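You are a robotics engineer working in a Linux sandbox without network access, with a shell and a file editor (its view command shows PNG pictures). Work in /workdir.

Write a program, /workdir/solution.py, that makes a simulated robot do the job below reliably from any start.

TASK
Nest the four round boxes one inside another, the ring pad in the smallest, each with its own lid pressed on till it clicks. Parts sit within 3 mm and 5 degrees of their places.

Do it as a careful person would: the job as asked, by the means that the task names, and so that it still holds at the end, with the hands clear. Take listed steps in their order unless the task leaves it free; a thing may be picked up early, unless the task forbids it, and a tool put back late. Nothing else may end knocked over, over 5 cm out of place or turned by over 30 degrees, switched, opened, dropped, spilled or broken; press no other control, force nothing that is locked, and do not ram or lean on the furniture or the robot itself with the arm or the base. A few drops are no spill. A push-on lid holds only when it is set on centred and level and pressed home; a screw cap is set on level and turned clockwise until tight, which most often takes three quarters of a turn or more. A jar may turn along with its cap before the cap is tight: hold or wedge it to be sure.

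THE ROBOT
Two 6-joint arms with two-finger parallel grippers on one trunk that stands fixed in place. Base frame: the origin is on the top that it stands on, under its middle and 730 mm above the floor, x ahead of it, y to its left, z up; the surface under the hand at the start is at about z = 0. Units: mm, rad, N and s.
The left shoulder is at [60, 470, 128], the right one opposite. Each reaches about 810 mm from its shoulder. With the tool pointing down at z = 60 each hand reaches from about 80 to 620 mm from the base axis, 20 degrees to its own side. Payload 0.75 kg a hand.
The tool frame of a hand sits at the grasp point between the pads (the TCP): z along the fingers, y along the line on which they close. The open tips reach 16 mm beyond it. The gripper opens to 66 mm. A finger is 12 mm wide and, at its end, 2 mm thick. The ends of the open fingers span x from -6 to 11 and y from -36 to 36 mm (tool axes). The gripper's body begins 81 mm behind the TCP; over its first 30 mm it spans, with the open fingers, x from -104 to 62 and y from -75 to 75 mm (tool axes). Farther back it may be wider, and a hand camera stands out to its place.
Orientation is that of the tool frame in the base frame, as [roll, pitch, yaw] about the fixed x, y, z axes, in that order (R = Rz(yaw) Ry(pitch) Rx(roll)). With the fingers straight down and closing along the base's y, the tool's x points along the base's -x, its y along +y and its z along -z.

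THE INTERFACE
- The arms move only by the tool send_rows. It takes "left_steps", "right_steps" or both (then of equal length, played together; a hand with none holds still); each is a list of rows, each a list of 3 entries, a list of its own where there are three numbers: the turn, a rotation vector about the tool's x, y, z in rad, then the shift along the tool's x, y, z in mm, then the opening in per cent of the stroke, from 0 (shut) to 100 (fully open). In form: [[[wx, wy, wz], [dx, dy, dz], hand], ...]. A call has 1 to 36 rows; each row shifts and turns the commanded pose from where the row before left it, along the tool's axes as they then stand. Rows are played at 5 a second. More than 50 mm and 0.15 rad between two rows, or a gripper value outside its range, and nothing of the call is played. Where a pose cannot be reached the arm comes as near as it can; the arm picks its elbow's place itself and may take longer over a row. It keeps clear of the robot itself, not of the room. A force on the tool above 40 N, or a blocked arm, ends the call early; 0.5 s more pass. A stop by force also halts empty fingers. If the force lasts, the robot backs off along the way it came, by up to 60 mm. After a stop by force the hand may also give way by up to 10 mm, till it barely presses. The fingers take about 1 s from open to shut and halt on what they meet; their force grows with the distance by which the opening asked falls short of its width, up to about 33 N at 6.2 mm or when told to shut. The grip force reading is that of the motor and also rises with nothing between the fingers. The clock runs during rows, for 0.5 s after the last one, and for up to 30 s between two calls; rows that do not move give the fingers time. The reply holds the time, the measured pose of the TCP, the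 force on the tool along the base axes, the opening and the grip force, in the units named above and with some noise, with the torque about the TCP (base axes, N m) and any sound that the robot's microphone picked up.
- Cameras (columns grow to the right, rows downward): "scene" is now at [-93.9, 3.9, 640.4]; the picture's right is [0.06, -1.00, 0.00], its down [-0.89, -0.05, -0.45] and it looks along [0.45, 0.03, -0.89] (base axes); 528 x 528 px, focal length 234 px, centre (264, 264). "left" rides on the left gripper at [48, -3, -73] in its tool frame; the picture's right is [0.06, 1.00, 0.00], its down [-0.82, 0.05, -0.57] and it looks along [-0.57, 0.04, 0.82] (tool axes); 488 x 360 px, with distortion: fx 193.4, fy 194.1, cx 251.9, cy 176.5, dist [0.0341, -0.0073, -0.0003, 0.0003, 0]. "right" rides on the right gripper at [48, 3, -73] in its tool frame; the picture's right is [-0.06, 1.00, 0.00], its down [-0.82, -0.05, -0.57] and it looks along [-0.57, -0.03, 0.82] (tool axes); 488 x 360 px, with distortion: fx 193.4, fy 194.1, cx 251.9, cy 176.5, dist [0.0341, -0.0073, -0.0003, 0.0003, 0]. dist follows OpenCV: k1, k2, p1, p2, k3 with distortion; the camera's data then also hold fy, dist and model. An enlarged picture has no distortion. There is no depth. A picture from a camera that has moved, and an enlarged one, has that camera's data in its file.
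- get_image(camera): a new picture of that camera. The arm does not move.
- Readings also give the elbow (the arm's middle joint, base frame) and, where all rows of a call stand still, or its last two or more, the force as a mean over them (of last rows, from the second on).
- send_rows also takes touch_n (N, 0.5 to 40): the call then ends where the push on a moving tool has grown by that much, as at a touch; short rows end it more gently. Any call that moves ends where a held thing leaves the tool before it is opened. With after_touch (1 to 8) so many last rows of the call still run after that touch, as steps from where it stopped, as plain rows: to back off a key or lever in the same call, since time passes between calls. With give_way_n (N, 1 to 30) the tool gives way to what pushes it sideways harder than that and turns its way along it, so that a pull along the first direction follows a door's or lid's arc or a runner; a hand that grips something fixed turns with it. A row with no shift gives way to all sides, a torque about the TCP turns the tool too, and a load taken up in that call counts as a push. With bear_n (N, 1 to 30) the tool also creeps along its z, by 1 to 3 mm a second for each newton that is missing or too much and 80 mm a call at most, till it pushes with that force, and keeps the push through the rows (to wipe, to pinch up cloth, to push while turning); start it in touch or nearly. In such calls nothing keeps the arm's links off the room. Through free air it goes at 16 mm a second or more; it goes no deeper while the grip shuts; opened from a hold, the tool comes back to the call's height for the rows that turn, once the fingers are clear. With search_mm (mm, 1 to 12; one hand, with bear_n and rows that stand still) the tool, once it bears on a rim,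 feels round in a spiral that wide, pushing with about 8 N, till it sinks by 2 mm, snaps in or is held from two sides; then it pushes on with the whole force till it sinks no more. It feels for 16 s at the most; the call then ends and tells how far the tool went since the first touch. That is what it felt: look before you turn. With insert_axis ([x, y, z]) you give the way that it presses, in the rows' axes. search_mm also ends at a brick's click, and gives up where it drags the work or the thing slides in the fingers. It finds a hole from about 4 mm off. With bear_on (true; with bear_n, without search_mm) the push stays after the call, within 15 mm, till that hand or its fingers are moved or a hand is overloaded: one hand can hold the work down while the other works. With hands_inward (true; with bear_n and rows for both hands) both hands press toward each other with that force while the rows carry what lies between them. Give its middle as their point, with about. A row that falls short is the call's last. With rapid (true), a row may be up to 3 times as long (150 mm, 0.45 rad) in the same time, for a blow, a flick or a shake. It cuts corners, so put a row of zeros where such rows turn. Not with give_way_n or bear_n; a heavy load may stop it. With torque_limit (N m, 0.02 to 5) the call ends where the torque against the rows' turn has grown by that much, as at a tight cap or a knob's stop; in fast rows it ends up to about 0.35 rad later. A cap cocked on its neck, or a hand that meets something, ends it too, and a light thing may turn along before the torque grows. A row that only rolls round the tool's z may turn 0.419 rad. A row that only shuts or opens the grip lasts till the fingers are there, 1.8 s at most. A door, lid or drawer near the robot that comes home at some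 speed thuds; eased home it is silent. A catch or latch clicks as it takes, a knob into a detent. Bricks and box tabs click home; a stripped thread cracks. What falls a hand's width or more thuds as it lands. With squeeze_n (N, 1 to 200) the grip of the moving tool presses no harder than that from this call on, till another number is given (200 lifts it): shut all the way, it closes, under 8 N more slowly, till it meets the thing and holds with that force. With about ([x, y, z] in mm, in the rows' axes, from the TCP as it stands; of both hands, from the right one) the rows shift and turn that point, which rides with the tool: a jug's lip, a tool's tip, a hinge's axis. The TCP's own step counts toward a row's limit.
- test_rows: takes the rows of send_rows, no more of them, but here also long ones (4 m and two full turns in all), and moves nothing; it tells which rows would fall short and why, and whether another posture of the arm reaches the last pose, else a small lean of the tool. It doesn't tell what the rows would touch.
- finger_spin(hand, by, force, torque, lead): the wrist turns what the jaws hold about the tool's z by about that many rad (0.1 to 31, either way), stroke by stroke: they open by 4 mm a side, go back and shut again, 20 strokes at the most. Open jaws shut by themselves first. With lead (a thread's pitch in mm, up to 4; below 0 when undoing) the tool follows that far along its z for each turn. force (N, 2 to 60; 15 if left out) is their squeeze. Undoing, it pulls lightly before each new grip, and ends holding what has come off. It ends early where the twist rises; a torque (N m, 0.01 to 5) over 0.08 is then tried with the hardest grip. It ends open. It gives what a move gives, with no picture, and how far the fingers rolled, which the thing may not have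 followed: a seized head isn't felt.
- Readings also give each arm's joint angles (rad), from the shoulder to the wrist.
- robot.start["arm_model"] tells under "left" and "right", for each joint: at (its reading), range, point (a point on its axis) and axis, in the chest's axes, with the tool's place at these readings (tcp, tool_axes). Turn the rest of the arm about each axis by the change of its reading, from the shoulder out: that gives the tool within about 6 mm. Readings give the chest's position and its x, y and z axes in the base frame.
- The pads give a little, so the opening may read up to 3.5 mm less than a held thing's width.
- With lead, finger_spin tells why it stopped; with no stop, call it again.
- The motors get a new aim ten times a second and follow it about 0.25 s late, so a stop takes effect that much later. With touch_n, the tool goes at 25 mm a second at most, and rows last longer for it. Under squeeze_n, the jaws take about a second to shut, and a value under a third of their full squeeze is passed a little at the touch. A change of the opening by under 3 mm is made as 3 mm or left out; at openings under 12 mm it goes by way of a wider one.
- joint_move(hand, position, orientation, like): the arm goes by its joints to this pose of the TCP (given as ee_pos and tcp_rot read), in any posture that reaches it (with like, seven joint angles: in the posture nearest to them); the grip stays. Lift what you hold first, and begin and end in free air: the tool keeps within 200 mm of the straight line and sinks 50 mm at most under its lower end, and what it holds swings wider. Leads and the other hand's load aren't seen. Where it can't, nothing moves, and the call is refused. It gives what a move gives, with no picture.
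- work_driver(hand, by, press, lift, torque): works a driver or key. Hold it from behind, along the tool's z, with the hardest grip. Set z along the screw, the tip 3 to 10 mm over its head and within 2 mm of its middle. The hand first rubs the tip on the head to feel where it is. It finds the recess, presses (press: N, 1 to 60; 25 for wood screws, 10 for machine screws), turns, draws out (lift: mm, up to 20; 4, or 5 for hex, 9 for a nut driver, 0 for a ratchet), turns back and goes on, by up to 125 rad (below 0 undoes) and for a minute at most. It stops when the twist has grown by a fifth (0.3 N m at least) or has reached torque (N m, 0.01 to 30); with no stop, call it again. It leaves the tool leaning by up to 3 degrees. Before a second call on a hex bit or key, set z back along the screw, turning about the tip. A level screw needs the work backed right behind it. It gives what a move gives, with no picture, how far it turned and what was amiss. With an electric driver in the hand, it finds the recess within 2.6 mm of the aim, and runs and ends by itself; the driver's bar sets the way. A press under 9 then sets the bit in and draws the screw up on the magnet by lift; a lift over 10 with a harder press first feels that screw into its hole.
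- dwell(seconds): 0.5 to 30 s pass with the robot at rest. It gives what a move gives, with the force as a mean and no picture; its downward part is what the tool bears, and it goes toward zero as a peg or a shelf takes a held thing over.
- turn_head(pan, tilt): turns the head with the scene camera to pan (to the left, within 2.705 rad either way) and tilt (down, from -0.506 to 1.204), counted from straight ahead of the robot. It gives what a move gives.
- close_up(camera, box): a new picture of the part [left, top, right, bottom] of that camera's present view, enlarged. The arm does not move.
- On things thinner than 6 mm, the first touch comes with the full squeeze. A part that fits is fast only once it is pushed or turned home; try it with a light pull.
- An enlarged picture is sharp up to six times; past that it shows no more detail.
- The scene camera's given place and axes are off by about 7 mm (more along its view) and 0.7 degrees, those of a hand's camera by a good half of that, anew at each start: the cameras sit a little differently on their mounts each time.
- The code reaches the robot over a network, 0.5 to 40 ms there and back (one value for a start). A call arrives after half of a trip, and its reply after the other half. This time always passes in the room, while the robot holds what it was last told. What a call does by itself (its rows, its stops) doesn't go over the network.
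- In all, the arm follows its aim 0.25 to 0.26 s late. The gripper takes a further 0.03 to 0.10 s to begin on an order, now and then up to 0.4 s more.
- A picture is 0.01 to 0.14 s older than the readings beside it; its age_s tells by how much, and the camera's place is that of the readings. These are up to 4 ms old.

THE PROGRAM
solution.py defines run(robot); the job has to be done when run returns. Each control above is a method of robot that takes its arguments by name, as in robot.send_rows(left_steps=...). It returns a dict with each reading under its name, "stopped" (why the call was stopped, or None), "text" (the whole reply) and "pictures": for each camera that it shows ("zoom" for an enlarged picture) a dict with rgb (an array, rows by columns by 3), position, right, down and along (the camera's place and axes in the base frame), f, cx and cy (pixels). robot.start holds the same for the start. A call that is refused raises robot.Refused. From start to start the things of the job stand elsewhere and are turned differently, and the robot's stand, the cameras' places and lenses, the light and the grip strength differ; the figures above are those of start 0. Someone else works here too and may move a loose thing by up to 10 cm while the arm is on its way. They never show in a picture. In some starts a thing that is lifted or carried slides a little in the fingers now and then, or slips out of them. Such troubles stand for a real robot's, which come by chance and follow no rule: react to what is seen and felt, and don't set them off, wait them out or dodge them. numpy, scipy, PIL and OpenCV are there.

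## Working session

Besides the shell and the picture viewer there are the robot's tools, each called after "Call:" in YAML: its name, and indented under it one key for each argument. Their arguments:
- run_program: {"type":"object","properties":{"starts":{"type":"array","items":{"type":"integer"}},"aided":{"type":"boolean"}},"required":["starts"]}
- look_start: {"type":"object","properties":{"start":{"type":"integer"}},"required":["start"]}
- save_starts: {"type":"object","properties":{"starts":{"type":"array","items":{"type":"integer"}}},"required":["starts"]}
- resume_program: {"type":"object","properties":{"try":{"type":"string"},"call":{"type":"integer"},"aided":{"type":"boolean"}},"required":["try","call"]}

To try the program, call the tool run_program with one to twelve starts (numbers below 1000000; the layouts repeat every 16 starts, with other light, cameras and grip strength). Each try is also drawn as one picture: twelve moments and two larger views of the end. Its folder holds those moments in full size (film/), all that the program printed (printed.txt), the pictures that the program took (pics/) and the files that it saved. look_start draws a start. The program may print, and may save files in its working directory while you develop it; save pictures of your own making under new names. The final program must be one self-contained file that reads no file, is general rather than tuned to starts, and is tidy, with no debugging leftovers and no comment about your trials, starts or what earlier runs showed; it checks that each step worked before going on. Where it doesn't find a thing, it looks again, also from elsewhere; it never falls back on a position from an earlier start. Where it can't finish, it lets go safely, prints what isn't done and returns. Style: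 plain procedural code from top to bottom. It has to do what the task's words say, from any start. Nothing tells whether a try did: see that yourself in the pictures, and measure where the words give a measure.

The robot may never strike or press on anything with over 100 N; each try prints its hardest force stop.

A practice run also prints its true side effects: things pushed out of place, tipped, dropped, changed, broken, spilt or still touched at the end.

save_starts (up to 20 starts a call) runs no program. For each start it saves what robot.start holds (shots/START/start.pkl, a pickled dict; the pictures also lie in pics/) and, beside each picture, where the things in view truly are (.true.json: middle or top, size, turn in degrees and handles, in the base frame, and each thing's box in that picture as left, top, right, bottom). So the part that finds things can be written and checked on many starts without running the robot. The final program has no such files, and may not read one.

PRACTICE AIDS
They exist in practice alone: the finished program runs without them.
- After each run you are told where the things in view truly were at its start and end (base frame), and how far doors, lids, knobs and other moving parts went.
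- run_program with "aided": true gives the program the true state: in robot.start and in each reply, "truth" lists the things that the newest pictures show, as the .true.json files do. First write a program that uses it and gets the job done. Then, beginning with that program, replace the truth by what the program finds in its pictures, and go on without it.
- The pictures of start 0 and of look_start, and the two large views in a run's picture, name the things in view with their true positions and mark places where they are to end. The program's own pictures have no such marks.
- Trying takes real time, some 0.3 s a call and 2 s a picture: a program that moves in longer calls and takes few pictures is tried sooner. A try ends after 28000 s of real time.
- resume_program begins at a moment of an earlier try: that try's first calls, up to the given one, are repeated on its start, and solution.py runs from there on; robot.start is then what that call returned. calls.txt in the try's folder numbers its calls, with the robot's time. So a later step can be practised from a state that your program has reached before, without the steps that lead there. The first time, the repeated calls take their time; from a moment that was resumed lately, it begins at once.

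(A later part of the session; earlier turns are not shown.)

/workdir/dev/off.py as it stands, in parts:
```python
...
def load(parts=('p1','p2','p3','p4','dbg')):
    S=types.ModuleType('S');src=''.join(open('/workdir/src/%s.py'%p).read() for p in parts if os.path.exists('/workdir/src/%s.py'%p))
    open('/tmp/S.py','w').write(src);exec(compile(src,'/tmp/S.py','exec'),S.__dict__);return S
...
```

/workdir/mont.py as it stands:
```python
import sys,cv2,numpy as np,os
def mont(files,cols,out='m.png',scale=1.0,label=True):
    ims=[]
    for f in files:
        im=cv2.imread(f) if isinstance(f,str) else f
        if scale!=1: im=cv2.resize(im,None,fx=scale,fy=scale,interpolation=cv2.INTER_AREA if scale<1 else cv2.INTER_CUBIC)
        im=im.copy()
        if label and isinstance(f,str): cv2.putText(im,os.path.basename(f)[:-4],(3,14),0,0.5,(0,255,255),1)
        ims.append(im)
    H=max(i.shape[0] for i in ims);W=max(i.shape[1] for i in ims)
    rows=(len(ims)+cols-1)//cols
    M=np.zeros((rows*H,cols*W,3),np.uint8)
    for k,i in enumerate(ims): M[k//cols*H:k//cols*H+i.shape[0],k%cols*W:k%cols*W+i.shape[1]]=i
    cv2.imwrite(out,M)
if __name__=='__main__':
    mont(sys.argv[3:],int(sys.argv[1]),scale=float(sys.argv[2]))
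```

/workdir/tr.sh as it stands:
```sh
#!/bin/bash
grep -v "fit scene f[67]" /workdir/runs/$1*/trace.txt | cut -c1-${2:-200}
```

```bash
cd /workdir; cat src/p4.py src/dbg.py
```

```text
# ---------------------------------------------------------------- taking and setting down

def rise(world, hand, height, speed=45):
    p = hand.p + height * UP
    move(world, hand, p, within_reach(hand, p, hand.R), speed)


def settle(world, hand, p, R, tolerance, tries):
    """Bring the hand as near to a pose as its friction allows."""
    for _ in range(tries):
        if apart(p, hand.p) > tolerance or abs(p[2] - hand.p[2]) > 1.5:
            move(world, hand, p, R, 20)


def pick(world, part, plan):
    """Close in on the part under the hand's camera and grip it."""
    hand, grasp = plan.hand, plan.grasp

    def pose(height):
        p, R = tool_pose(grasp, plan.taking, part.p + height * part.R[:, 2], part.R[:, 2])
        return p, within_reach(hand, p, R)

    trace('PICK', part.name, hand.name, 'lean', grasp.lean, 'side', grasp.side, 'bearings', plan.taking, plan.bearing, 'cost', plan.cost)
    hand.opening, hand.grasp = grasp.opening, grasp
    reach_out(world, hand, *pose(60))
    loosen(world, part, [3, 3, 2, 0.04, 0.04, 0.001])
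    for height, reach in ((27, 9), (0, 3)):
        check_place(world, hand, part, reach)
        move(world, hand, *pose(height), 45)
    settle(world, hand, *pose(0), 1.5, 2)
    set_opening(world, hand, 0, squeeze_n=7 if part.kind == 'pad' else 200)
    trace('gap', hand.gap, 'of', grasp.width)
    if not 0.4 * grasp.width < hand.gap < grasp.width + 3:
        raise RuntimeError(f'the fingers missed the {part.name}')
    # The fingers centre and align the part in the direction in which they close.
    across = hand.R[:, 1]
    p = part.p + across * ((hand.p + hand.R @ grasp.foot - part.p) @ across)
    axis = unit(part.R[:, 2] - across * (part.R[:, 2] @ across))
    put(world, part, p, turn_onto(part.R[:, 2], axis) @ part.R, hold_doubt(hand, 2), hand)
    hand.load, part.placed = part, False


def load_pose(plan, foot):
    """The hand's pose that holds its load level with the foot at this place."""
    hand = plan.hand
    held = Record(lean=plan.grasp.lean, foot=(hand.load.p - hand.p) @ hand.R, axis=hand.load.R[:, 2] @ hand.R)
    p, R = tool_pose(held, plan.bearing, foot)
    for _ in range(3):
        R = within_reach(hand, p, R)
        p = foot - R @ held.foot
    return p, R


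def bring(world, plan, target, spot, heights):
    """Lift the load and lower it by stages to spot(height), looking at it and the target at each."""
    hand = plan.hand
    rise(world, hand, 30)
    check_load(world, hand, reach=9)
    travel(world, hand, *load_pose(plan, spot(heights[0])))
    for height in heights[1:]:
        check_load(world, hand, [target])
        move(world, hand, *load_pose(plan, spot(height)), 35)
    check_load(world, hand, [target], 3)


def set_down(world, plan, spot, tolerance):
    """Lower the load onto its spot, and again if it lands too far off."""
    hand = plan.hand
    for _ in range(5):
        settle(world, hand, *load_pose(plan, spot + 4 * UP), tolerance + 0.3, 2)
        move(world, hand, *load_pose(plan, spot - 1.5 * UP), 15, learn=False)
        if apart(hand.load.p, spot) < tolerance:
            break
    let_go(world, hand)


def let_go(world, hand):
    """Open the fingers and draw them up and away."""
    part, hand.load = hand.load, None
    put(world, part, part.p, np.eye(3), [2, 2, 2, 0.04, 0.04, 0.001])
    set_opening(world, hand, hand.grasp.release)
    rise(world, hand, 40)


def set_aside(world, part, *onward):
    """Stand a part, held already or not, on a free spot of the board."""
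    plan = best_detour(world, part, *onward)
    hand = plan.hand
    trace('ASIDE', part.name, plan.foot, plan.cost)
    if part.holder is None:
        pick(world, part, plan)
        rise(world, hand, 30)
        check_load(world, hand, reach=9)
    reach_out(world, hand, *load_pose(plan, plan.foot + 20 * UP))
    set_down(world, plan, plan.foot, 3)
    check_place(world, hand, part, 9, scene=True)


def fetch(world, part, *goal):
    """Grip a part so that it can go to the goal, first standing it elsewhere if that takes another hand or grasp."""
    for _ in range(3):
        plan = best_plan(world, part, *goal)
        if plan.cost < np.inf:
            pick(world, part, plan)
            return plan
        set_aside(world, part, *goal)
    raise RuntimeError(f'no hand can take the {part.name} to its place')


def press(world, hand):
    """Push straight down, harder and harder, till the lid clicks."""
    start = hand.command.q
    bend = -jacobian(hand.p, true_pose(hand, hand.q)[2], hand.joints)[2]
    bend /= bend @ bend
    for depth in np.arange(3, 40, 2.5):
        if not world.clicked:
            play(world, hand, [start + (depth - 1.25) * bend] + [start + depth * bend] * 2)
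            trace('press', depth, hand.p, hand.force, world.clicked)
    move(world, hand, hand.p, hand.R, learn=False)


# ---------------------------------------------------------------- the steps of the job

def is_nested(world, part, box, tolerance):
    """Note and tell whether the part stands on the box's floor, near enough to its middle."""
    part.placed = is_inside(part, box) and stands_at(world, part, floor_of(box)[2]) and apart(part.p, box.p) < tolerance
    return part.placed


def check_nested(world, hand, part, box, tolerance):
    check_place(world, hand, part, 6, [box], True)
    trace('RESULT', part.name, part.p - floor_of(box) - part.under * UP, tilt_of(part))
    return is_nested(world, part, box, tolerance)


def insert_pad(world, pad, box):
    """Lower the pad into the box as far as the fingers can go, let it slide down, and push it if it sticks."""
    if tilt_of(box) > 0.1:
        set_aside(world, box)
    if is_nested(world, pad, box, 3):
        return
    plan = fetch(world, pad, rim_of(box) - 7 * UP, 40)
    hand = plan.hand
    bring(world, plan, box, lambda height: rim_of(box) + height * UP, (35, 15, 4))
    settle(world, hand, *load_pose(plan, rim_of(box) + 4 * UP), 0.7, 4)
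    depth = hand.p[2] - pad.p[2] - 1.5 - 5 * np.sin(abs(plan.grasp.lean))
    move(world, hand, *load_pose(plan, rim_of(box) - depth * UP), 12, learn=False)
    trace('pad', pad.p - rim_of(box), depth)
    let_go(world, hand)
    for _ in range(3):
        put(world, pad, floor_of(box) + 3 * UP, np.eye(3), [1.5, 1.5, 6, 0.1, 0.1, 0.001])
        if check_nested(world, hand, pad, box, 3):
            break
        set_opening(world, hand, 12)
        for height in (20, -1.5):
            move(world, hand, floor_of(box) + (pad.h + height) * UP, hand.R, 20, learn=height > 0)
        rise(world, hand, 45)
        set_opening(world, hand, plan.grasp.release)


def nest_open_box(world, box, outer):
    """Stand an open box in the next one, off the middle by the room that the outer finger needs."""
    if is_nested(world, box, outer, SHY + 1.7):
        return
    plan = fetch(world, box, floor_of(outer), outer.h - 20, SHY)
    aside = SHY * unit(level(floor_of(outer) - load_pose(plan, floor_of(outer))[0]))

    def spot(height):
        return floor_of(outer) + height * UP + aside * (1 - 0.6 * ramp(height, 25, outer.h))

    clear = safe_height(world, plan.hand) - (plan.hand.p - box.p + floor_of(outer))[2]
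    bring(world, plan, outer, spot, (clear, outer.h - 15, 22, 5))
    set_down(world, plan, spot(0), 1.2)
    check_nested(world, plan.hand, box, outer, SHY + 1.7)


def close_box(world, lid, box):
    """Slide the lid onto its box and press till it clicks. From then on the lid stands for the closed box."""
    seat = lid.h - FLOOR
    plan = fetch(world, lid, rim_of(box) - seat * UP, 40)
    hand, outer = plan.hand, container_of(world, box) or box

    def spot(height):
        return rim_of(box) + height * UP + 0.35 * ramp(height, 4, 15) * level(outer.p - box.p)

    world.clicked = False
    bring(world, plan, box, spot, (35, 15, 4))
    try:
        for _ in range(4):
            settle(world, hand, *load_pose(plan, spot(4)), 0.7, 4)
            move(world, hand, *load_pose(plan, spot(-7.5)), 12, learn=False)
            trace('lid', lid.p - rim_of(box))
            if lid.p[2] < spot(-4)[2]:
                move(world, hand, *load_pose(plan, spot(-seat)), 12, learn=False)
                trace('lid', lid.p - rim_of(box))
                press(world, hand)
                break
            move(world, hand, *load_pose(plan, spot(12)), 20)
            loosen(world, box, [2, 2, 0.5, 0.005, 0.005, 0.001])
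            check_load(world, hand, [box])
    finally:
        if world.clicked:
            lid.under, box.placed = box.h - seat, True
            for part in [box] + [part for part in known_parts(world) if is_inside(part, box)]:
                del world.parts[part.name]
    if not world.clicked:
        raise RuntimeError(f'the {lid.name} did not click')
    let_go(world, hand)
    check_place(world, hand, lid, 5, scene=True)
    trace('CLOSED', lid.name, lid.p - box.p - lid.under * UP, tilt_of(lid))
    if not stands_at(world, lid, box.p[2]):
        raise RuntimeError(f'the {lid.name} is not level on its box')


def centre_closed_box(world, lid, outer):
    """Take a closed box by its knob and stand it in the middle of the next one."""
    def spot(height):
        return floor_of(outer) + (lid.under + height) * UP

    inside = is_inside(lid, outer)
    plan = fetch(world, lid, spot(0), 10 if inside else outer.h + 10)
    if inside:
        rise(world, plan.hand, 5, 15)
        check_load(world, plan.hand, [outer])
    else:
        bring(world, plan, outer, spot, (105, outer.h + 8, 20, 5))
    set_down(world, plan, spot(0), 0.6)
    check_nested(world, plan.hand, lid, outer, 1.0 + 0.4 * world.repeats)


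# ---------------------------------------------------------------- the job

STEPS = [(insert_pad, 'grey pad', 'purple box', 'the ring pad in the purple box'),
         (close_box, 'purple lid', 'purple box', 'the lid on the purple box'),
         (nest_open_box, 'pink box', 'teal box', 'the pink box in the teal one'),
         (nest_open_box, 'yellow box', 'pink box', 'the yellow box in the pink one'),
         (centre_closed_box, 'purple lid', 'yellow box', 'the purple box in the middle of the yellow one'),
         (close_box, 'yellow lid', 'yellow box', 'the lid on the yellow box'),
         (centre_closed_box, 'yellow lid', 'pink box', 'the yellow box in the middle of the pink one'),
         (close_box, 'pink lid', 'pink box', 'the lid on the pink box'),
         (centre_closed_box, 'pink lid', 'teal box', 'the pink box in the middle of the teal one'),
         (close_box, 'teal lid', 'teal box', 'the lid on the teal box')]


def open_steps(world):
    """A part drops out of the world once a lid has closed over it."""
    return [(step, name, target, words) for step, name, target, words in STEPS
            if name in world.parts and target in world.parts and (step is close_box or not world.parts[name].placed)]


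def get_ready(world):
    """Find the fingertips, the parts and the arms' errors."""
    for hand in world.hands:
        if not hand.ready:
            find_fingertips(world, hand)
    look_for(world, world.parts['teal box'])
    stands_at(world, world.parts['teal box'], BOARD)
    for hand in world.hands:
        if not hand.ready:
            find_arm(world, hand)
            hand.ready = True


def clear_hands(world):
    """Put down what is held, and take both hands away from the work."""
    for hand in world.hands:
        if hand.load is not None and hand.gap < 0.4 * hand.grasp.width:
            lose_load(world, hand)
        if hand.load is None and hand.opening == 0:
            set_opening(world, hand, hand.grasp.release)
        if hand.load is not None:
            park(world, hand)
            survey(world)
            set_aside(world, hand.load)
        park(world, hand)


def run(robot):
    robot = logged(robot)  # trace(
    world = new_world(robot)
    troubled, last = False, None
    for _ in range(40):
        try:
            if troubled:
                clear_hands(world)
            if not all(hand.ready for hand in world.hands):
                get_ready(world)
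            survey(world)
            if not open_steps(world):
                break
            step, name, target, words = open_steps(world)[0]
            world.repeats, last = world.repeats + 1 if words == last else 0, words
            if world.repeats > 6:
                break
            trace('STEP', words, world.repeats); checkpoint(world, '%s_%s_%d' % (step.__name__, name.split()[0], world.repeats))
            for part in (world.parts[target], world.parts[name]):
                look_for(world, part)
            step(world, world.parts[name], world.parts[target])
            troubled = False
        except (RuntimeError, robot.Refused) as trouble:
            print(f'Trying again: {trouble}')
            trace('TROUBLE', trouble)
            troubled = True
        finally:  # trace(
            save_logs(robot)  # trace(
    for _ in range(3):
        try:
            clear_hands(world)
            break
        except (RuntimeError, robot.Refused) as trouble:
            print(f'While clearing the hands: {trouble}')
    for *_, words in open_steps(world):
        print(f'Not done: {words}')
    save_logs(robot)  # trace(
import pickle, time
np.set_printoptions(precision=2, suppress=True, linewidth=200)
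TRACE = []; MOVES = []; CLOCK = [0]; DRAW = [None]; ECHO = [False]
def trace(*a):
    s = '%5.0f ' % CLOCK[0] + ' '.join('%.3f' % x if isinstance(x, float) else str(x) for x in a); TRACE.append(s)
    if ECHO[0]: print(s)
def trace_fit(world, views, parts, found, step):
    trace('   fit', views[0].eye.name, 'f%.0f' % views[0].f[0], ' '.join('%s:%d/%d' % (p.name[:2] + p.name.split()[1][0], p.met, p.expected) for p in parts if p.expected))
    if DRAW[0]: DRAW[0](world, views, parts, found, step)
def trace_move(world, hand, start, goal, way, command, learn):
    MOVES.append((hand.name, start, goal, way, command, hand.q.copy(), hand.friction.lag.copy(), hand.load is not None, weight_levers(hand, hand.q), learn))
    p, R = true_pose(hand, goal)[:2]
    trace('   move', hand.name[0], hand.p.round(1), 'short', (p - hand.p).round(1), ((goal - hand.q) * 1000).round(1), 'F', hand.force, 'st %.0f' % stretch(hand, p, R))
def logged(robot):
    log = []
    def add(name, kw, r):
        q = {k: v for k, v in r.items() if k != 'pictures'}
        q['pictures'] = {c: {k: v for k, v in p.items() if k != 'rgb'} for c, p in r.get('pictures', {}).items()}
        log.append(dict(call=name, kw=kw, r=q, line=len(TRACE)))
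        CLOCK[0] = r.get('time', CLOCK[0])
        if name != 'start':
            extra = [l for l in r.get('text', '').splitlines() if not l.startswith(('time', 'left', 'right', 'chest', 'head'))]
            if (extra and not q['pictures']) or r.get('stopped'): trace('   TEXT', len(log) - 1, r.get('stopped'), extra)
    def wrap(name):
        def f(**kw):
            r = getattr(robot, name)(**kw); add(name, kw, r); return r
        return f
    add('start', {}, robot.start)
    out = Record(start=robot.start, Refused=robot.Refused, log=log)
    for name in ('send_rows', 'test_rows', 'get_image', 'close_up', 'joint_move', 'dwell', 'turn_head'): setattr(out, name, wrap(name))
    return out
def checkpoint(world, name):
    robot = world.robot; world.robot = None; views = world.views; world.views = None
    start = {k: v for k, v in robot.start.items() if k != 'pictures'}
    start['pictures'] = {c: dict(p, rgb=p['rgb'].shape) for c, p in robot.start['pictures'].items()}
    pickle.dump((world, start), open('cp_%s.pkl' % name, 'wb')); world.robot = robot; world.views = views
    trace('CHECKPOINT', name, 'call', len(robot.log) - 1)
def save_logs(robot):
    pickle.dump(robot.log, open('log.pkl', 'wb')); pickle.dump(MOVES, open('moves.pkl', 'wb')); open('trace.txt', 'w').write('\n'.join(TRACE) + '\n')
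```

```bash
cd /workdir; ls runs/017_start32 runs/017_start32/film | head -60; ./tr.sh 017_start32 220 | grep -v "   fit" | head -120
```

```text
runs/017_start32:
calls.txt
cp_close_box_purple_0.pkl
cp_close_box_purple_1.pkl
cp_close_box_purple_2.pkl
cp_close_box_purple_3.pkl
cp_close_box_purple_4.pkl
cp_close_box_purple_5.pkl
cp_close_box_purple_6.pkl
cp_insert_pad_grey_0.pkl
cp_insert_pad_grey_1.pkl
cp_insert_pad_grey_2.pkl
cp_insert_pad_grey_3.pkl
cp_insert_pad_grey_4.pkl
cp_insert_pad_grey_5.pkl
cp_insert_pad_grey_6.pkl
film
film.png
log.pkl
moves.pkl
pics
printed.txt
solution.py
trace.txt

runs/017_start32/film:
00_0s.png
01_22s.png
02_37s.png
03_56s.png
04_84s.png
05_103s.png
06_119s.png
07_146s.png
08_175s.png
09_213s.png
10_248s.png
11_282s.png
    3 tips left 0.007 -0.001 [-2.25 -0.08 -1.88]
    6 tips right 0.007 -0.005 [-6.18  0.02 11.28]
   14    move l [161.7 214.9 188.4] short [ 0.5 -0.7  1.6] [-2.9 -0.  -5.1  2.8  1.6 -4.4] F [ 2.8 -5.   3. ] st 377
   22    move l [178.  181.5 176.5] short [  7.5 -23.1 -16.5] [ -13.4   77.2  -15.9   43.8  -98.1 2716. ] F [-4.2  8.9 -1.9] st 384
   32    move l [145.1 -82.2 286.1] short [ 185.   533.6 -102.1] [-1355.5  -959.4  1668.4    13.8  -368.3  1081.7] F [-2.2 13.5 -6.4] st 384
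   37    move r [ 165.1 -210.7  189. ] short [-1.6  1.5  1. ] [ 7.2 -0.6 -2.4  0.2 -1.3  0.8] F [5.7 5.8 3.6] st 380
   41    move r [ 185.  -153.3  159.9] short [0.3 0.3 0. ] [-2.8  3.  -3.7  3.9  2.9 -3.6] F [ 0.2 -3.4 -4.5] st 388
   41 STEP the ring pad in the purple box 0
   41 CHECKPOINT insert_pad_grey_0 call 21
   41 PICK grey pad right lean 0.000 side 0 bearings 0.432 1.414 cost 2.115
   43    TEXT 22 None ['the right wrist leant on something, up to 6 N']
   43    move r [ 172.9 -128.2  158.9] short [-72.2 100.7 -77. ] [ 185.4  424.4 -310.7   71.4   18.7  451.7] F [ -2.5 -17.2  -7.8] st 476
   43    grey pad 132/142 [100.73 -27.17   9.01] axis [-0. -4.]
   50    TEXT 24 None ['the right wrist leant on something, up to 8 N']
   50    move r [ 175.2 -123.7  124.3] short [-74.5  96.4 -76.3] [ 190.2  411.3 -309.5   70.2   16.9  453.5] F [-0.6 -6.8 -4.4] st 464
   50    grey pad 127/144 [100.24 -27.16   9.18] axis [ 2. -2.]
   56    TEXT 26 None ['the right wrist leant on something, up to 8 N']
   56    move r [ 175.9 -119.9   95. ] short [-75.7  92.7 -73.9] [ 190.5  397.6 -313.6   74.9   26.4  448.8] F [-0.8 -0.9 -3.8] st 457
   68    move r [ 173.8 -120.    94.6] short [-73.6  92.8 -73.5] [ 184.5  397.2 -314.2   76.    23.7  441.1] F [-1.1 -1.5 -5.5] st 457
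   80    move r [ 172.7 -118.4   93.6] short [-72.4  91.2 -72.4] [ 184.2  390.9 -309.8   68.2   23.9  447.5] F [ 0.2  3.1 -4.4] st 457
   84 gap 0.000 of 35.100
   84 TROUBLE the fingers missed the grey pad
   92    move r [ 495.3 -471.5  259.4] short [-165.2   20.5  -75.4] [ 145.7 -501.2  819.8 -158.7 -232.4  394.3] F [-18.2   2.2 -11.1] st 384
   92 STEP the ring pad in the purple box 1
   92 CHECKPOINT insert_pad_grey_1 call 35
   92 PICK grey pad right lean 0.000 side 0 bearings 0.433 1.414 cost 2.249
   95    move r [ 561.4 -462.5  297.2] short [-460.9  434.4 -215.1] [1569.1 -323.3 1259.4 -266.4 -827.  1369.2] F [8.2 0.3 5.7] st 474
   95    grey pad 0/0 [100.32 -27.57  10.2 ] axis [ 2. -7.]
   95 TROUBLE the grey pad is not where it should be
   96    move r [ 561.  -464.   299.8] short [-230.9   13.  -115.8] [ 149.8 -951.5 1698.  -268.2 -615.1  379.9] F [-11.9   2.6  -7.2] st 384
   96 STEP the ring pad in the purple box 2
   96 CHECKPOINT insert_pad_grey_2 call 41
   96 PICK grey pad right lean 0.000 side 0 bearings 0.314 1.414 cost 1.578
   97    move r [ 560.8 -464.3  301.4] short [-185.9   96.7 -220.5] [ 400.2 -661.9 1761.9 -265.5 -964.6  309.8] F [-9.6  1.  -5.4] st 372
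   97    grey pad 0/0 [ 374.9  -367.56    8.96] axis [0. 0.]
   97 TROUBLE the grey pad is not where it should be
   98    move r [ 561.  -464.9  303.3] short [-230.9   13.8 -119.3] [ 150.8 -968.6 1744.9 -269.7 -634.7  373.2] F [1.3 0.8 2.2] st 384
   98 STEP the ring pad in the purple box 3
   98 CHECKPOINT insert_pad_grey_3 call 46
   98 PICK grey pad right lean 0.000 side 0 bearings 0.317 1.414 cost 1.579
   99    move r [ 561.  -464.7  302.6] short [-187.2   97.8 -221.7] [ 403.8 -688.6 1817.3 -268.9 -989.8  301.2] F [0.6 0.3 1.7] st 371
   99    grey pad 0/0 [ 373.77 -366.91    8.96] axis [0. 0.]
   99 TROUBLE the grey pad is not where it should be
  100    move r [ 560.9 -464.8  302.4] short [-230.8   13.8 -118.4] [ 150.9 -967.2 1738.2 -270.1 -633.4  374. ] F [0.3 1.2 3. ] st 384
  100 STEP the ring pad in the purple box 4
  100 CHECKPOINT insert_pad_grey_4 call 51
  100 PICK grey pad right lean 0.000 side 0 bearings 0.431 1.414 cost 2.448
  103    move r [ 568.4 -452.7  263.6] short [-467.2  424.8 -183.4] [1560.3 -181.8  878.  -272.4 -583.2 1435.9] F [-22.9   3.3 -14. ] st 475
  103    grey pad 0/0 [101.24 -27.89   8.16] axis [0. 0.]
  103 TROUBLE the grey pad is not where it should be
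  104    move r [ 583.8 -469.6  273.7] short [-253.7   18.6  -89.7] [  172.6 -1006.4  1688.8  -304.2  -545.9   408.7] F [-15.    2.3  -6.4] st 384
  104 STEP the ring pad in the purple box 5
  104 CHECKPOINT insert_pad_grey_5 call 57
  104 PICK grey pad right lean 0.000 side 0 bearings 0.310 1.414 cost 1.583
  106    move r [ 584.5 -469.8  275.6] short [-208.5  106.8 -195. ] [ 482.  -684.7 1720.6 -381.3 -846.8  435.4] F [-13.5   3.1  -5.9] st 382
  106    grey pad 0/0 [ 374.97 -369.08    8.97] axis [15. 83.]
  106 TROUBLE the grey pad is not where it should be
  107    move r [ 584.4 -470.1  275.9] short [-254.3   19.   -91.9] [  173.6 -1004.2  1691.9  -304.6  -542.2   410.7] F [-12.4   2.8  -5.5] st 384
  107 STEP the ring pad in the purple box 6
  107 CHECKPOINT insert_pad_grey_6 call 62
  107 STEP the lid on the purple box 0
  107 CHECKPOINT close_box_purple_0 call 64
  107 PICK purple lid left lean 0.262 side 0 bearings -1.717 -1.469 cost 2.632
  119    move l [-21.8 383.2 112.6] short [ 425.7 -375.8  -27.2] [-1285.2  1670.3 -1670.2   109.4   -47.7  6581. ] F [-0.7 -3.2 -9. ] st 564
  119    purple lid 0/0 [403.88   7.46   7.7 ] axis [ 0. -0.]
  119 TROUBLE the purple lid is not where it should be
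  125    move l [134.3 183.4 125.1] short [195.8 268.   58.9] [-1180.2   -80.6  -123.4   -94.8   241.8   519.5] F [-0.5  0.  -3.5] st 384
  125 STEP the lid on the purple box 1
  125 CHECKPOINT close_box_purple_1 call 72
  125 PICK purple lid left lean 0.262 side 0 bearings -1.718 -1.469 cost 2.556
  132    move l [-75.4 362.4  51.8] short [ 478.5 -355.    34.2] [-1480.8  1303.4 -1728.1    84.1   369.6  5779.2] F [1.2 1.5 8.8] st 563
  132    purple lid 0/0 [403.19   7.42   8.4 ] axis [-0.  0.]
  132 TROUBLE the purple lid is not where it should be
  137    move l [185.9 216.2  49.1] short [144.2 235.2 134.9] [-990.2 -202.9 -273.3  -72.5  455.   260.1] F [-2.8  1.6 -2.8] st 384
  137 STEP the lid on the purple box 2
  137 CHECKPOINT close_box_purple_2 call 80
  137 PICK purple lid left lean 0.262 side 0 bearings -1.718 -1.469 cost 2.585
  139    TEXT 81 stopped in row 5 (left hand): the force on the tool passed its limit at 59 N (the readings are from after the stop); the commanded pose is now the measured one ['stops so far: 1, the hardest at 59 N', 's
  139 TROUBLE the left arm was stopped: stopped in row 5 (left hand): the force on the tool passed its limit at 59 N (the readings are from after the stop); the commanded pose is now the measured one
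  146    TEXT 82 None ['stops so far: 1, the hardest at 59 N']
  146    move l [333.4 454.4 188.2] short [-3.3 -3.  -4.2] [ 10.   -8.3  21.6   2.4 -12.3 -25.4] F [-0.1  1.1 -1.9] st 384
  146 MISSED teal lid 5 88
  146 STEP the lid on the purple box 3
  146 CHECKPOINT close_box_purple_3 call 84
  146 PICK purple lid left lean 0.262 side 0 bearings -1.717 -1.469 cost 2.656
  153    TEXT 85 None ['stops so far: 1, the hardest at 59 N']
  154    TEXT 86 None ['stops so far: 1, the hardest at 59 N']
  154    move l [458.  224.3 188.2] short [ -54.  -216.7 -102.9] [ 365.   426.2 -348.    84.3 -129.3 2296.1] F [-16.1   9.3  -6.2] st 563
  154    purple lid 160/183 [403.84   7.76   8.97] axis [0. 9.]
  156    TEXT 88 None ['stops so far: 1, the hardest at 59 N']
  161    TEXT 89 None ['stops so far: 1, the hardest at 59 N']
  162    TEXT 90 None ['stops so far: 1, the hardest at 59 N']
  162    move l [454.1 173.3 168.9] short [ -50.2 -165.1 -115.2] [ 264.5  329.6 -161.1  100.2 -243.4 2263.9] F [ 19.5 -12.6   5.1] st 553
  162    purple lid 154/182 [403.87   7.9    9.3 ] axis [-3.  5.]
  164    TEXT 92 None ['stops so far: 1, the hardest at 59 N']
  170    TEXT 93 None ['stops so far: 1, the hardest at 59 N']
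  175    TEXT 94 None ['stops so far: 1, the hardest at 59 N']
  175    move l [439.3 156.  154.7] short [ -35.5 -147.9 -127.7] [ 241.1  355.1 -166.7   49.8 -269.3 2249.5] F [ 0.5 -0.4 -8.6] st 547
  177    TEXT 95 None ['stops so far: 1, the hardest at 59 N']
  185    TEXT 96 None ['stops so far: 1, the hardest at 59 N']
  192    TEXT 97 None ['stops so far: 1, the hardest at 59 N']
  194    TEXT 98 None ['stops so far: 1, the hardest at 59 N']
  201    TEXT 99 None ['stops so far: 1, the hardest at 59 N']
  203    TEXT 100 None ['stops so far: 1, the hardest at 59 N']
  203    move l [423.4 138.5 154.1] short [ -19.6 -130.5 -127.1] [ 226.5  370.4 -205.3  -29.8 -237.  2248.6] F [ 0.   0.  -9.1] st 547
  206    TEXT 101 None ['stops so far: 1, the hardest at 59 N']
  214    TEXT 102 None ['stops so far: 1, the hardest at 59 N']
  221    TEXT 103 None ['stops so far: 1, the hardest at 59 N']
  223    TEXT 104 None ['stops so far: 1, the hardest at 59 N']
  230    TEXT 105 None ['stops so far: 1, the hardest at 59 N']
  232    TEXT 106 None ['stops so far: 1, the hardest at 59 N']
  232    move l [414.5 124.3 159.6] short [ -10.7 -116.3 -132.6] [ 222.1  369.3 -200.2 -101.9 -237.1 2248.5] F [ 0.5 -0.6 -8.5] st 547
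  234    TEXT 107 None ['stops so far: 1, the hardest at 59 N']
  234 gap 0.000 of 16.000
  234 TROUBLE the fingers missed the purple lid
  235    TEXT 108 None ['stops so far: 1, the hardest at 59 N']
  238    TEXT 109 None ['stops so far: 1, the hardest at 59 N']
  241    TEXT 110 None ['stops so far: 1, the hardest at 59 N']
  241    move l [361.7 193.7 258.1] short [-31.6 257.7 -74.1] [ -521.2  -497.5   799.3  -279.5  -354.1 -1046.9] F [ 9.1 -7.   3.7] st 384
  241 STEP the lid on the purple box 4
```

```bash
cd /workdir; cat dev/replay.py; cat runs/017_start32/printed.txt
```

```text
"""replay.py RUN t0 t1 [own] : rerun a try's program on its logged replies and draw the fits between two times"""
from off import *
d=glob.glob('/workdir/runs/'+sys.argv[1]+'*')[0];t0,t1=float(sys.argv[2]),float(sys.argv[3])
src=open('/workdir/solution.py' if 'own' in sys.argv else d+'/solution.py').read()
S=types.ModuleType('S');open('/tmp/S.py','w').write(src);exec(compile(src,'/tmp/S.py','exec'),S.__dict__)
L=loadlog(d);k=[0]
class Done(BaseException): pass
def call(name):
    def f(**kw):
        k[0]+=1
        if k[0]>=len(L) or L[k[0]]['r'].get('time',0)>t1+.5: raise Done
        e=L[k[0]];assert e['call']==name,(k[0],name,e['call'])
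        r=dict(e['r']);r['pictures']={c:pic(d,k[0],c) for c in e['r']['pictures']} if name in('get_image','close_up') else {}
        return r
    return f
robot=types.SimpleNamespace(start=start_of(d,L),Refused=KeyError,**{n:call(n) for n in ('send_rows','test_rows','get_image','close_up','joint_move','dwell','turn_head')})
ims=[]
def draw(world,views,parts,found,step):
    if S.CLOCK[0]>=t0-.5:
        for v in views:
            im=overlay(S,world,v,found,step,k=1.3 if v.eye.name!='scene' else .9);cv2.putText(im,'%.0f'%S.CLOCK[0],(5,20),0,.6,(0,255,255),2)
            c=np.zeros((476,636,3),np.uint8);c[:im.shape[0],:im.shape[1]]=im[:476,:636];ims.append(c)
S.DRAW[0]=draw;S.save_logs=lambda r:None;S.checkpoint=lambda w,n:None
os.chdir('/tmp')
try: S.run(robot)
except Done: pass
except AssertionError as e: print("diverged",e)
print('\n'.join(l[:200] for l in S.TRACE if float(l[:5])>=t0-.5 and 'move' not in l))
ims=ims[:6]
while len(ims)%2: ims.append(ims[0]*0)
cv2.imwrite('/tmp/m.png',np.vstack([np.hstack(ims[i:i+2]) for i in range(0,len(ims),2)]))
Trying again: the fingers missed the grey pad
Trying again: the grey pad is not where it should be
Trying again: the grey pad is not where it should be
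Trying again: the grey pad is not where it should be
Trying again: the grey pad is not where it should be
Trying again: the grey pad is not where it should be
Trying again: the purple lid is not where it should be
Trying again: the purple lid is not where it should be
Trying again: the left arm was stopped: stopped in row 5 (left hand): the force on the tool passed its limit at 59 N (the readings are from after the stop); the commanded pose is now the measured one
Trying again: the fingers missed the purple lid
Trying again: the purple lid is not where it should be
Trying again: the purple lid is not where it should be
Trying again: the purple lid is not where it should be
Not done: the lid on the purple box
Not done: the pink box in the teal one
Not done: the yellow box in the pink one
Not done: the purple box in the middle of the yellow one
Not done: the lid on the yellow box
Not done: the yellow box in the middle of the pink one
Not done: the lid on the pink box
Not done: the pink box in the middle of the teal one
Not done: the lid on the teal box
```

```bash
cd /workdir; cat dev/off.py; python3 - <<'E'
import pickle,numpy as np
np.set_printoptions(precision=3,suppress=True,linewidth=200)
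L=pickle.load(open('runs/017_start32/log.pkl','rb'))
m=L[0]['r']['arm_model']
for h in('left','right'):
    print(h); 
    for k,v in m[h].items(): print(k,np.array(v).round(2).tolist())
for i,e in enumerate(L[:24]):
    r=e['r'];print(i,e['call'],r.get('time'),r.get('left_joint angles'),r.get('right_joint angles'),len(e['kw'].get('left_steps',[])),len(e['kw'].get('right_steps',[])))
M=pickle.load(open('runs/017_start32/moves.pkl','rb'))
for m in M[:6]: print(m[0],m[1],m[2],m[5])
E
```

```text
"""offline helpers: load the program and feed it logged pictures"""
import sys,types,glob,os,pickle,json,cv2,numpy as np
sys.path.insert(0,'/workdir');sys.path.insert(0,'/workdir/dev')
from mont import mont
from util import loadlog,pic,tname
def load(parts=('p1','p2','p3','p4','dbg')):
    S=types.ModuleType('S');src=''.join(open('/workdir/src/%s.py'%p).read() for p in parts if os.path.exists('/workdir/src/%s.py'%p))
    open('/tmp/S.py','w').write(src);exec(compile(src,'/tmp/S.py','exec'),S.__dict__);return S
def start_of(d,L):
    st=dict(L[0]['r']);st['pictures']={c:pic(d,0,c) for c in ('scene','left','right')};return st
def overlay(S,world,view,found=(),step=None,k=1.5):
    im=np.clip(view.rgb,0,255);im=im*(1-.35*view.hidden[...,None])+view.hidden[...,None]*[40,0,0]
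    im=cv2.resize(im.astype(np.uint8)[:,:,::-1],None,fx=k,fy=k,interpolation=cv2.INTER_CUBIC)
    for p in S.known_parts(world):
        for x in S.project(view,S.outline(p,view.eye)[0]):
            if abs(x).max()<3000: cv2.circle(im,tuple(np.round((x+.5)*k-.5).astype(int)),0,(255,255,255),-1)
    for e in found:
        if e.view is view:
            for x,n,o,r in zip(e.pixels,e.normal,e.offset,e.offset-e.motion@step):
                cv2.circle(im,tuple(np.round((x+n*o+.5)*k-.5).astype(int)),1,(0,255,0) if abs(r)<.9 else (0,0,255),-1)
    return im
left
at [0.68, 0.04, 0.0, 1.46, -0.0, 1.66, 0.68]
range [[-3.05, 3.05], [-1.82, 1.22], [0.0, 0.0], [0.03, 3.11], [-3.05, 3.05], [-1.83, 2.2], [-3.05, 3.05]]
point [[60.0, 470.0, -48.0], [60.0, 470.0, 0.0], [60.0, 470.0, 0.0], [114.3, 425.7, 297.8], [268.7, 299.5, 313.1], [345.9, 236.4, 320.8], [345.1, 237.2, 216.1]]
axis [[0.0, 0.0, -1.0], [0.63, 0.77, 0.0], [0.0, 0.0, 0.0], [0.63, 0.77, 0.0], [-0.77, 0.63, -0.08], [0.63, 0.77, 0.0], [0.01, -0.01, 1.0]]Traceback (most recent call last):
  File "<stdin>", line 7, in <module>
numpy._core._exceptions._UFuncOutputCastingError: Cannot cast ufunc 'multiply' output from dtype('float64') to dtype('bool') with casting rule 'same_kind'
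```

```bash
cd /workdir; python3 - <<'E'
import pickle,numpy as np
np.set_printoptions(precision=3,suppress=True,linewidth=200)
L=pickle.load(open('runs/017_start32/log.pkl','rb'))
m=L[0]['r']['arm_model']
for h in('left','right'):
    print(h); 
    for k,v in m[h].items(): print(k,v)
for i,e in enumerate(L[:24]):
    r=e['r'];print(i,e['call'],r.get('time'),r.get('left_joint angles'),r.get('right_joint angles'),len(e['kw'].get('left_steps',[])),len(e['kw'].get('right_steps',[])))
M=pickle.load(open('runs/017_start32/moves.pkl','rb'))
for m in M[:6]: print(m[0],m[1],m[2],m[5])
E
```

```text
left
at [0.68487, 0.03526, 0.0, 1.45857, -0.00035, 1.65789, 0.68225]
range [[-3.05433, 3.05433], [-1.81514, 1.22173], [0.0, 0.0], [0.03491, 3.10669], [-3.05433, 3.05433], [-1.8326, 2.19911], [-3.05433, 3.05433]]
point [[60.0, 470.0, -48.0], [60.0, 470.0, 0.0], [60.0, 470.0, 0.0], [114.3, 425.7, 297.8], [268.7, 299.5, 313.1], [345.9, 236.4, 320.8], [345.1, 237.2, 216.1]]
axis [[0.0, 0.0, -1.0], [0.6326, 0.7745, 0.0], [0.0, 0.0, 0.0], [0.6326, 0.7745, 0.0], [-0.7722, 0.6307, -0.0769], [0.6326, 0.7745, 0.0003], [0.0077, -0.0067, 0.9999]]
slides [False, False, False, False, False, False, False]
tcp [344.5, 237.8, 121.1]
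tool_axes [[-1.0, 0.0017, 0.0069], [0.0018, 1.0, 0.0067], [-0.0069, 0.0067, -1.0]]
right
at [0.93288, 0.47264, 0.0, 0.83374, 0.00122, 1.85057, 0.93131]
range [[-3.05433, 3.05433], [-1.81514, 1.22173], [0.0, 0.0], [0.03491, 3.10669], [-3.05433, 3.05433], [-1.8326, 2.19911], [-3.05433, 3.05433]]
point [[60.0, -470.0, -48.0], [60.0, -470.0, 0.0], [60.0, -470.0, 0.0], [172.9, -317.7, 240.0], [287.9, -162.6, 292.3], [345.3, -85.0, 318.4], [344.3, -86.3, 213.7]]
axis [[0.0, 0.0, 1.0], [-0.8034, 0.5955, 0.0], [0.0, 0.0, 0.0], [-0.8034, 0.5955, 0.0], [0.5748, 0.7755, 0.2613], [-0.8035, 0.5952, 0.0011], [-0.0101, -0.0118, -0.9999]]
slides [False, False, False, False, False, False, False]
tcp [343.4, -87.4, 118.7]
tool_axes [[-1.0, -0.0011, 0.0093], [-0.0012, 0.9999, -0.0118], [-0.0093, -0.0118, -0.9999]]
0 start 0.0 [0.684, 0.035, 0.0, 1.459, 0.0, 1.658, 0.682] [0.934, 0.473, 0.0, 0.834, 0.002, 1.85, 0.932] 0 0
1 joint_move 1.4 [0.075, -0.258, 0.0, 1.963, -0.003, 1.464, 0.005] [0.934, 0.473, 0.0, 0.834, -0.002, 1.85, 0.932] 0 0
2 send_rows 3.0 [0.073, -0.26, 0.0, 1.967, -0.003, 1.464, 0.003] [0.934, 0.473, 0.0, 0.834, -0.002, 1.85, 0.932] 3 0
3 close_up None None None 0 0
4 joint_move 5.0 [0.073, -0.262, 0.0, 1.967, -0.003, 1.464, 0.003] [0.075, -0.258, 0.0, 1.962, 0.0, 1.466, 0.003] 0 0
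5 send_rows 6.3 [0.073, -0.262, 0.0, 1.967, -0.003, 1.464, 0.003] [0.073, -0.262, 0.0, 1.965, -0.002, 1.464, 0.002] 0 3
6 close_up None None None 0 0
7 close_up None None None 0 0
8 close_up None None None 0 0
9 send_rows 14.5 [1.223, -0.33, 0.0, 1.993, -0.044, 1.391, 0.436] [0.073, -0.265, 0.0, 1.97, -0.002, 1.463, 0.002] 23 0
10 get_image None None None 0 0
11 send_rows 21.8 [1.162, -0.258, 0.0, 1.979, 0.033, 1.29, 3.037] [0.073, -0.267, 0.0, 1.97, -0.002, 1.463, 0.002] 36 0
12 send_rows 22.5 [1.15, -0.257, 0.0, 1.977, 0.044, 1.29, 3.037] [0.073, -0.267, 0.0, 1.97, -0.002, 1.463, 0.002] 27 0
13 get_image None None None 0 0
14 send_rows 30.2 [1.41, 0.182, 0.0, 1.223, 0.024, 1.442, -0.534] [0.072, -0.269, 0.0, 1.972, -0.002, 1.463, 0.002] 36 0
15 send_rows 31.8 [1.433, 0.693, 0.0, 0.279, -0.017, 1.84, -1.056] [0.072, -0.269, 0.0, 1.972, -0.002, 1.463, 0.002] 13 0
16 send_rows 36.9 [1.436, 0.716, 0.0, 0.236, -0.019, 1.862, -1.058] [1.157, -0.312, 0.0, 1.976, 0.042, 1.393, -0.436] 0 23
17 get_image None None None 0 0
18 send_rows 40.6 [1.435, 0.716, 0.0, 0.234, -0.021, 1.864, -1.058] [1.246, -0.182, 0.0, 1.957, -0.033, 1.148, 0.501] 0 15
19 get_image None None None 0 0
20 close_up None None None 0 0
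21 close_up None None None 0 0
22 send_rows 42.6 [1.435, 0.717, 0.0, 0.232, -0.021, 1.864, -1.058] [1.286, -0.089, 0.0, 1.857, -0.017, 1.194, 0.613] 0 18
23 close_up None None None 0 0
left [ 0.074 -0.262  1.968 -0.003  1.465  0.006] [ 1.22  -0.329  1.988 -0.042  1.393  0.433] [ 1.223 -0.329  1.993 -0.045  1.391  0.438]
left [ 1.223 -0.329  1.993 -0.045  1.391  0.438] [ 1.137 -0.179  1.962  0.087  1.191  5.753] [ 1.15  -0.256  1.978  0.044  1.289  3.037]
left [ 1.15  -0.256  1.978  0.044  1.289  3.037] [ 0.077 -0.271  1.958 -0.004  1.465  0.026] [ 1.433  0.689  0.289 -0.018  1.834 -1.056]
right [ 0.071 -0.27   1.973 -0.001  1.461  0.001] [ 1.165 -0.313  1.974  0.042  1.391 -0.434] [ 1.158 -0.312  1.976  0.042  1.392 -0.435]
right [ 1.158 -0.312  1.976  0.042  1.392 -0.435] [ 1.242 -0.18   1.955 -0.03   1.15   0.499] [ 1.245 -0.183  1.959 -0.034  1.147  0.502]
right [ 1.245 -0.183  1.959 -0.034  1.147  0.502] [1.471 0.334 1.548 0.055 1.212 1.063] [ 1.286 -0.091  1.859 -0.016  1.193  0.611]
```

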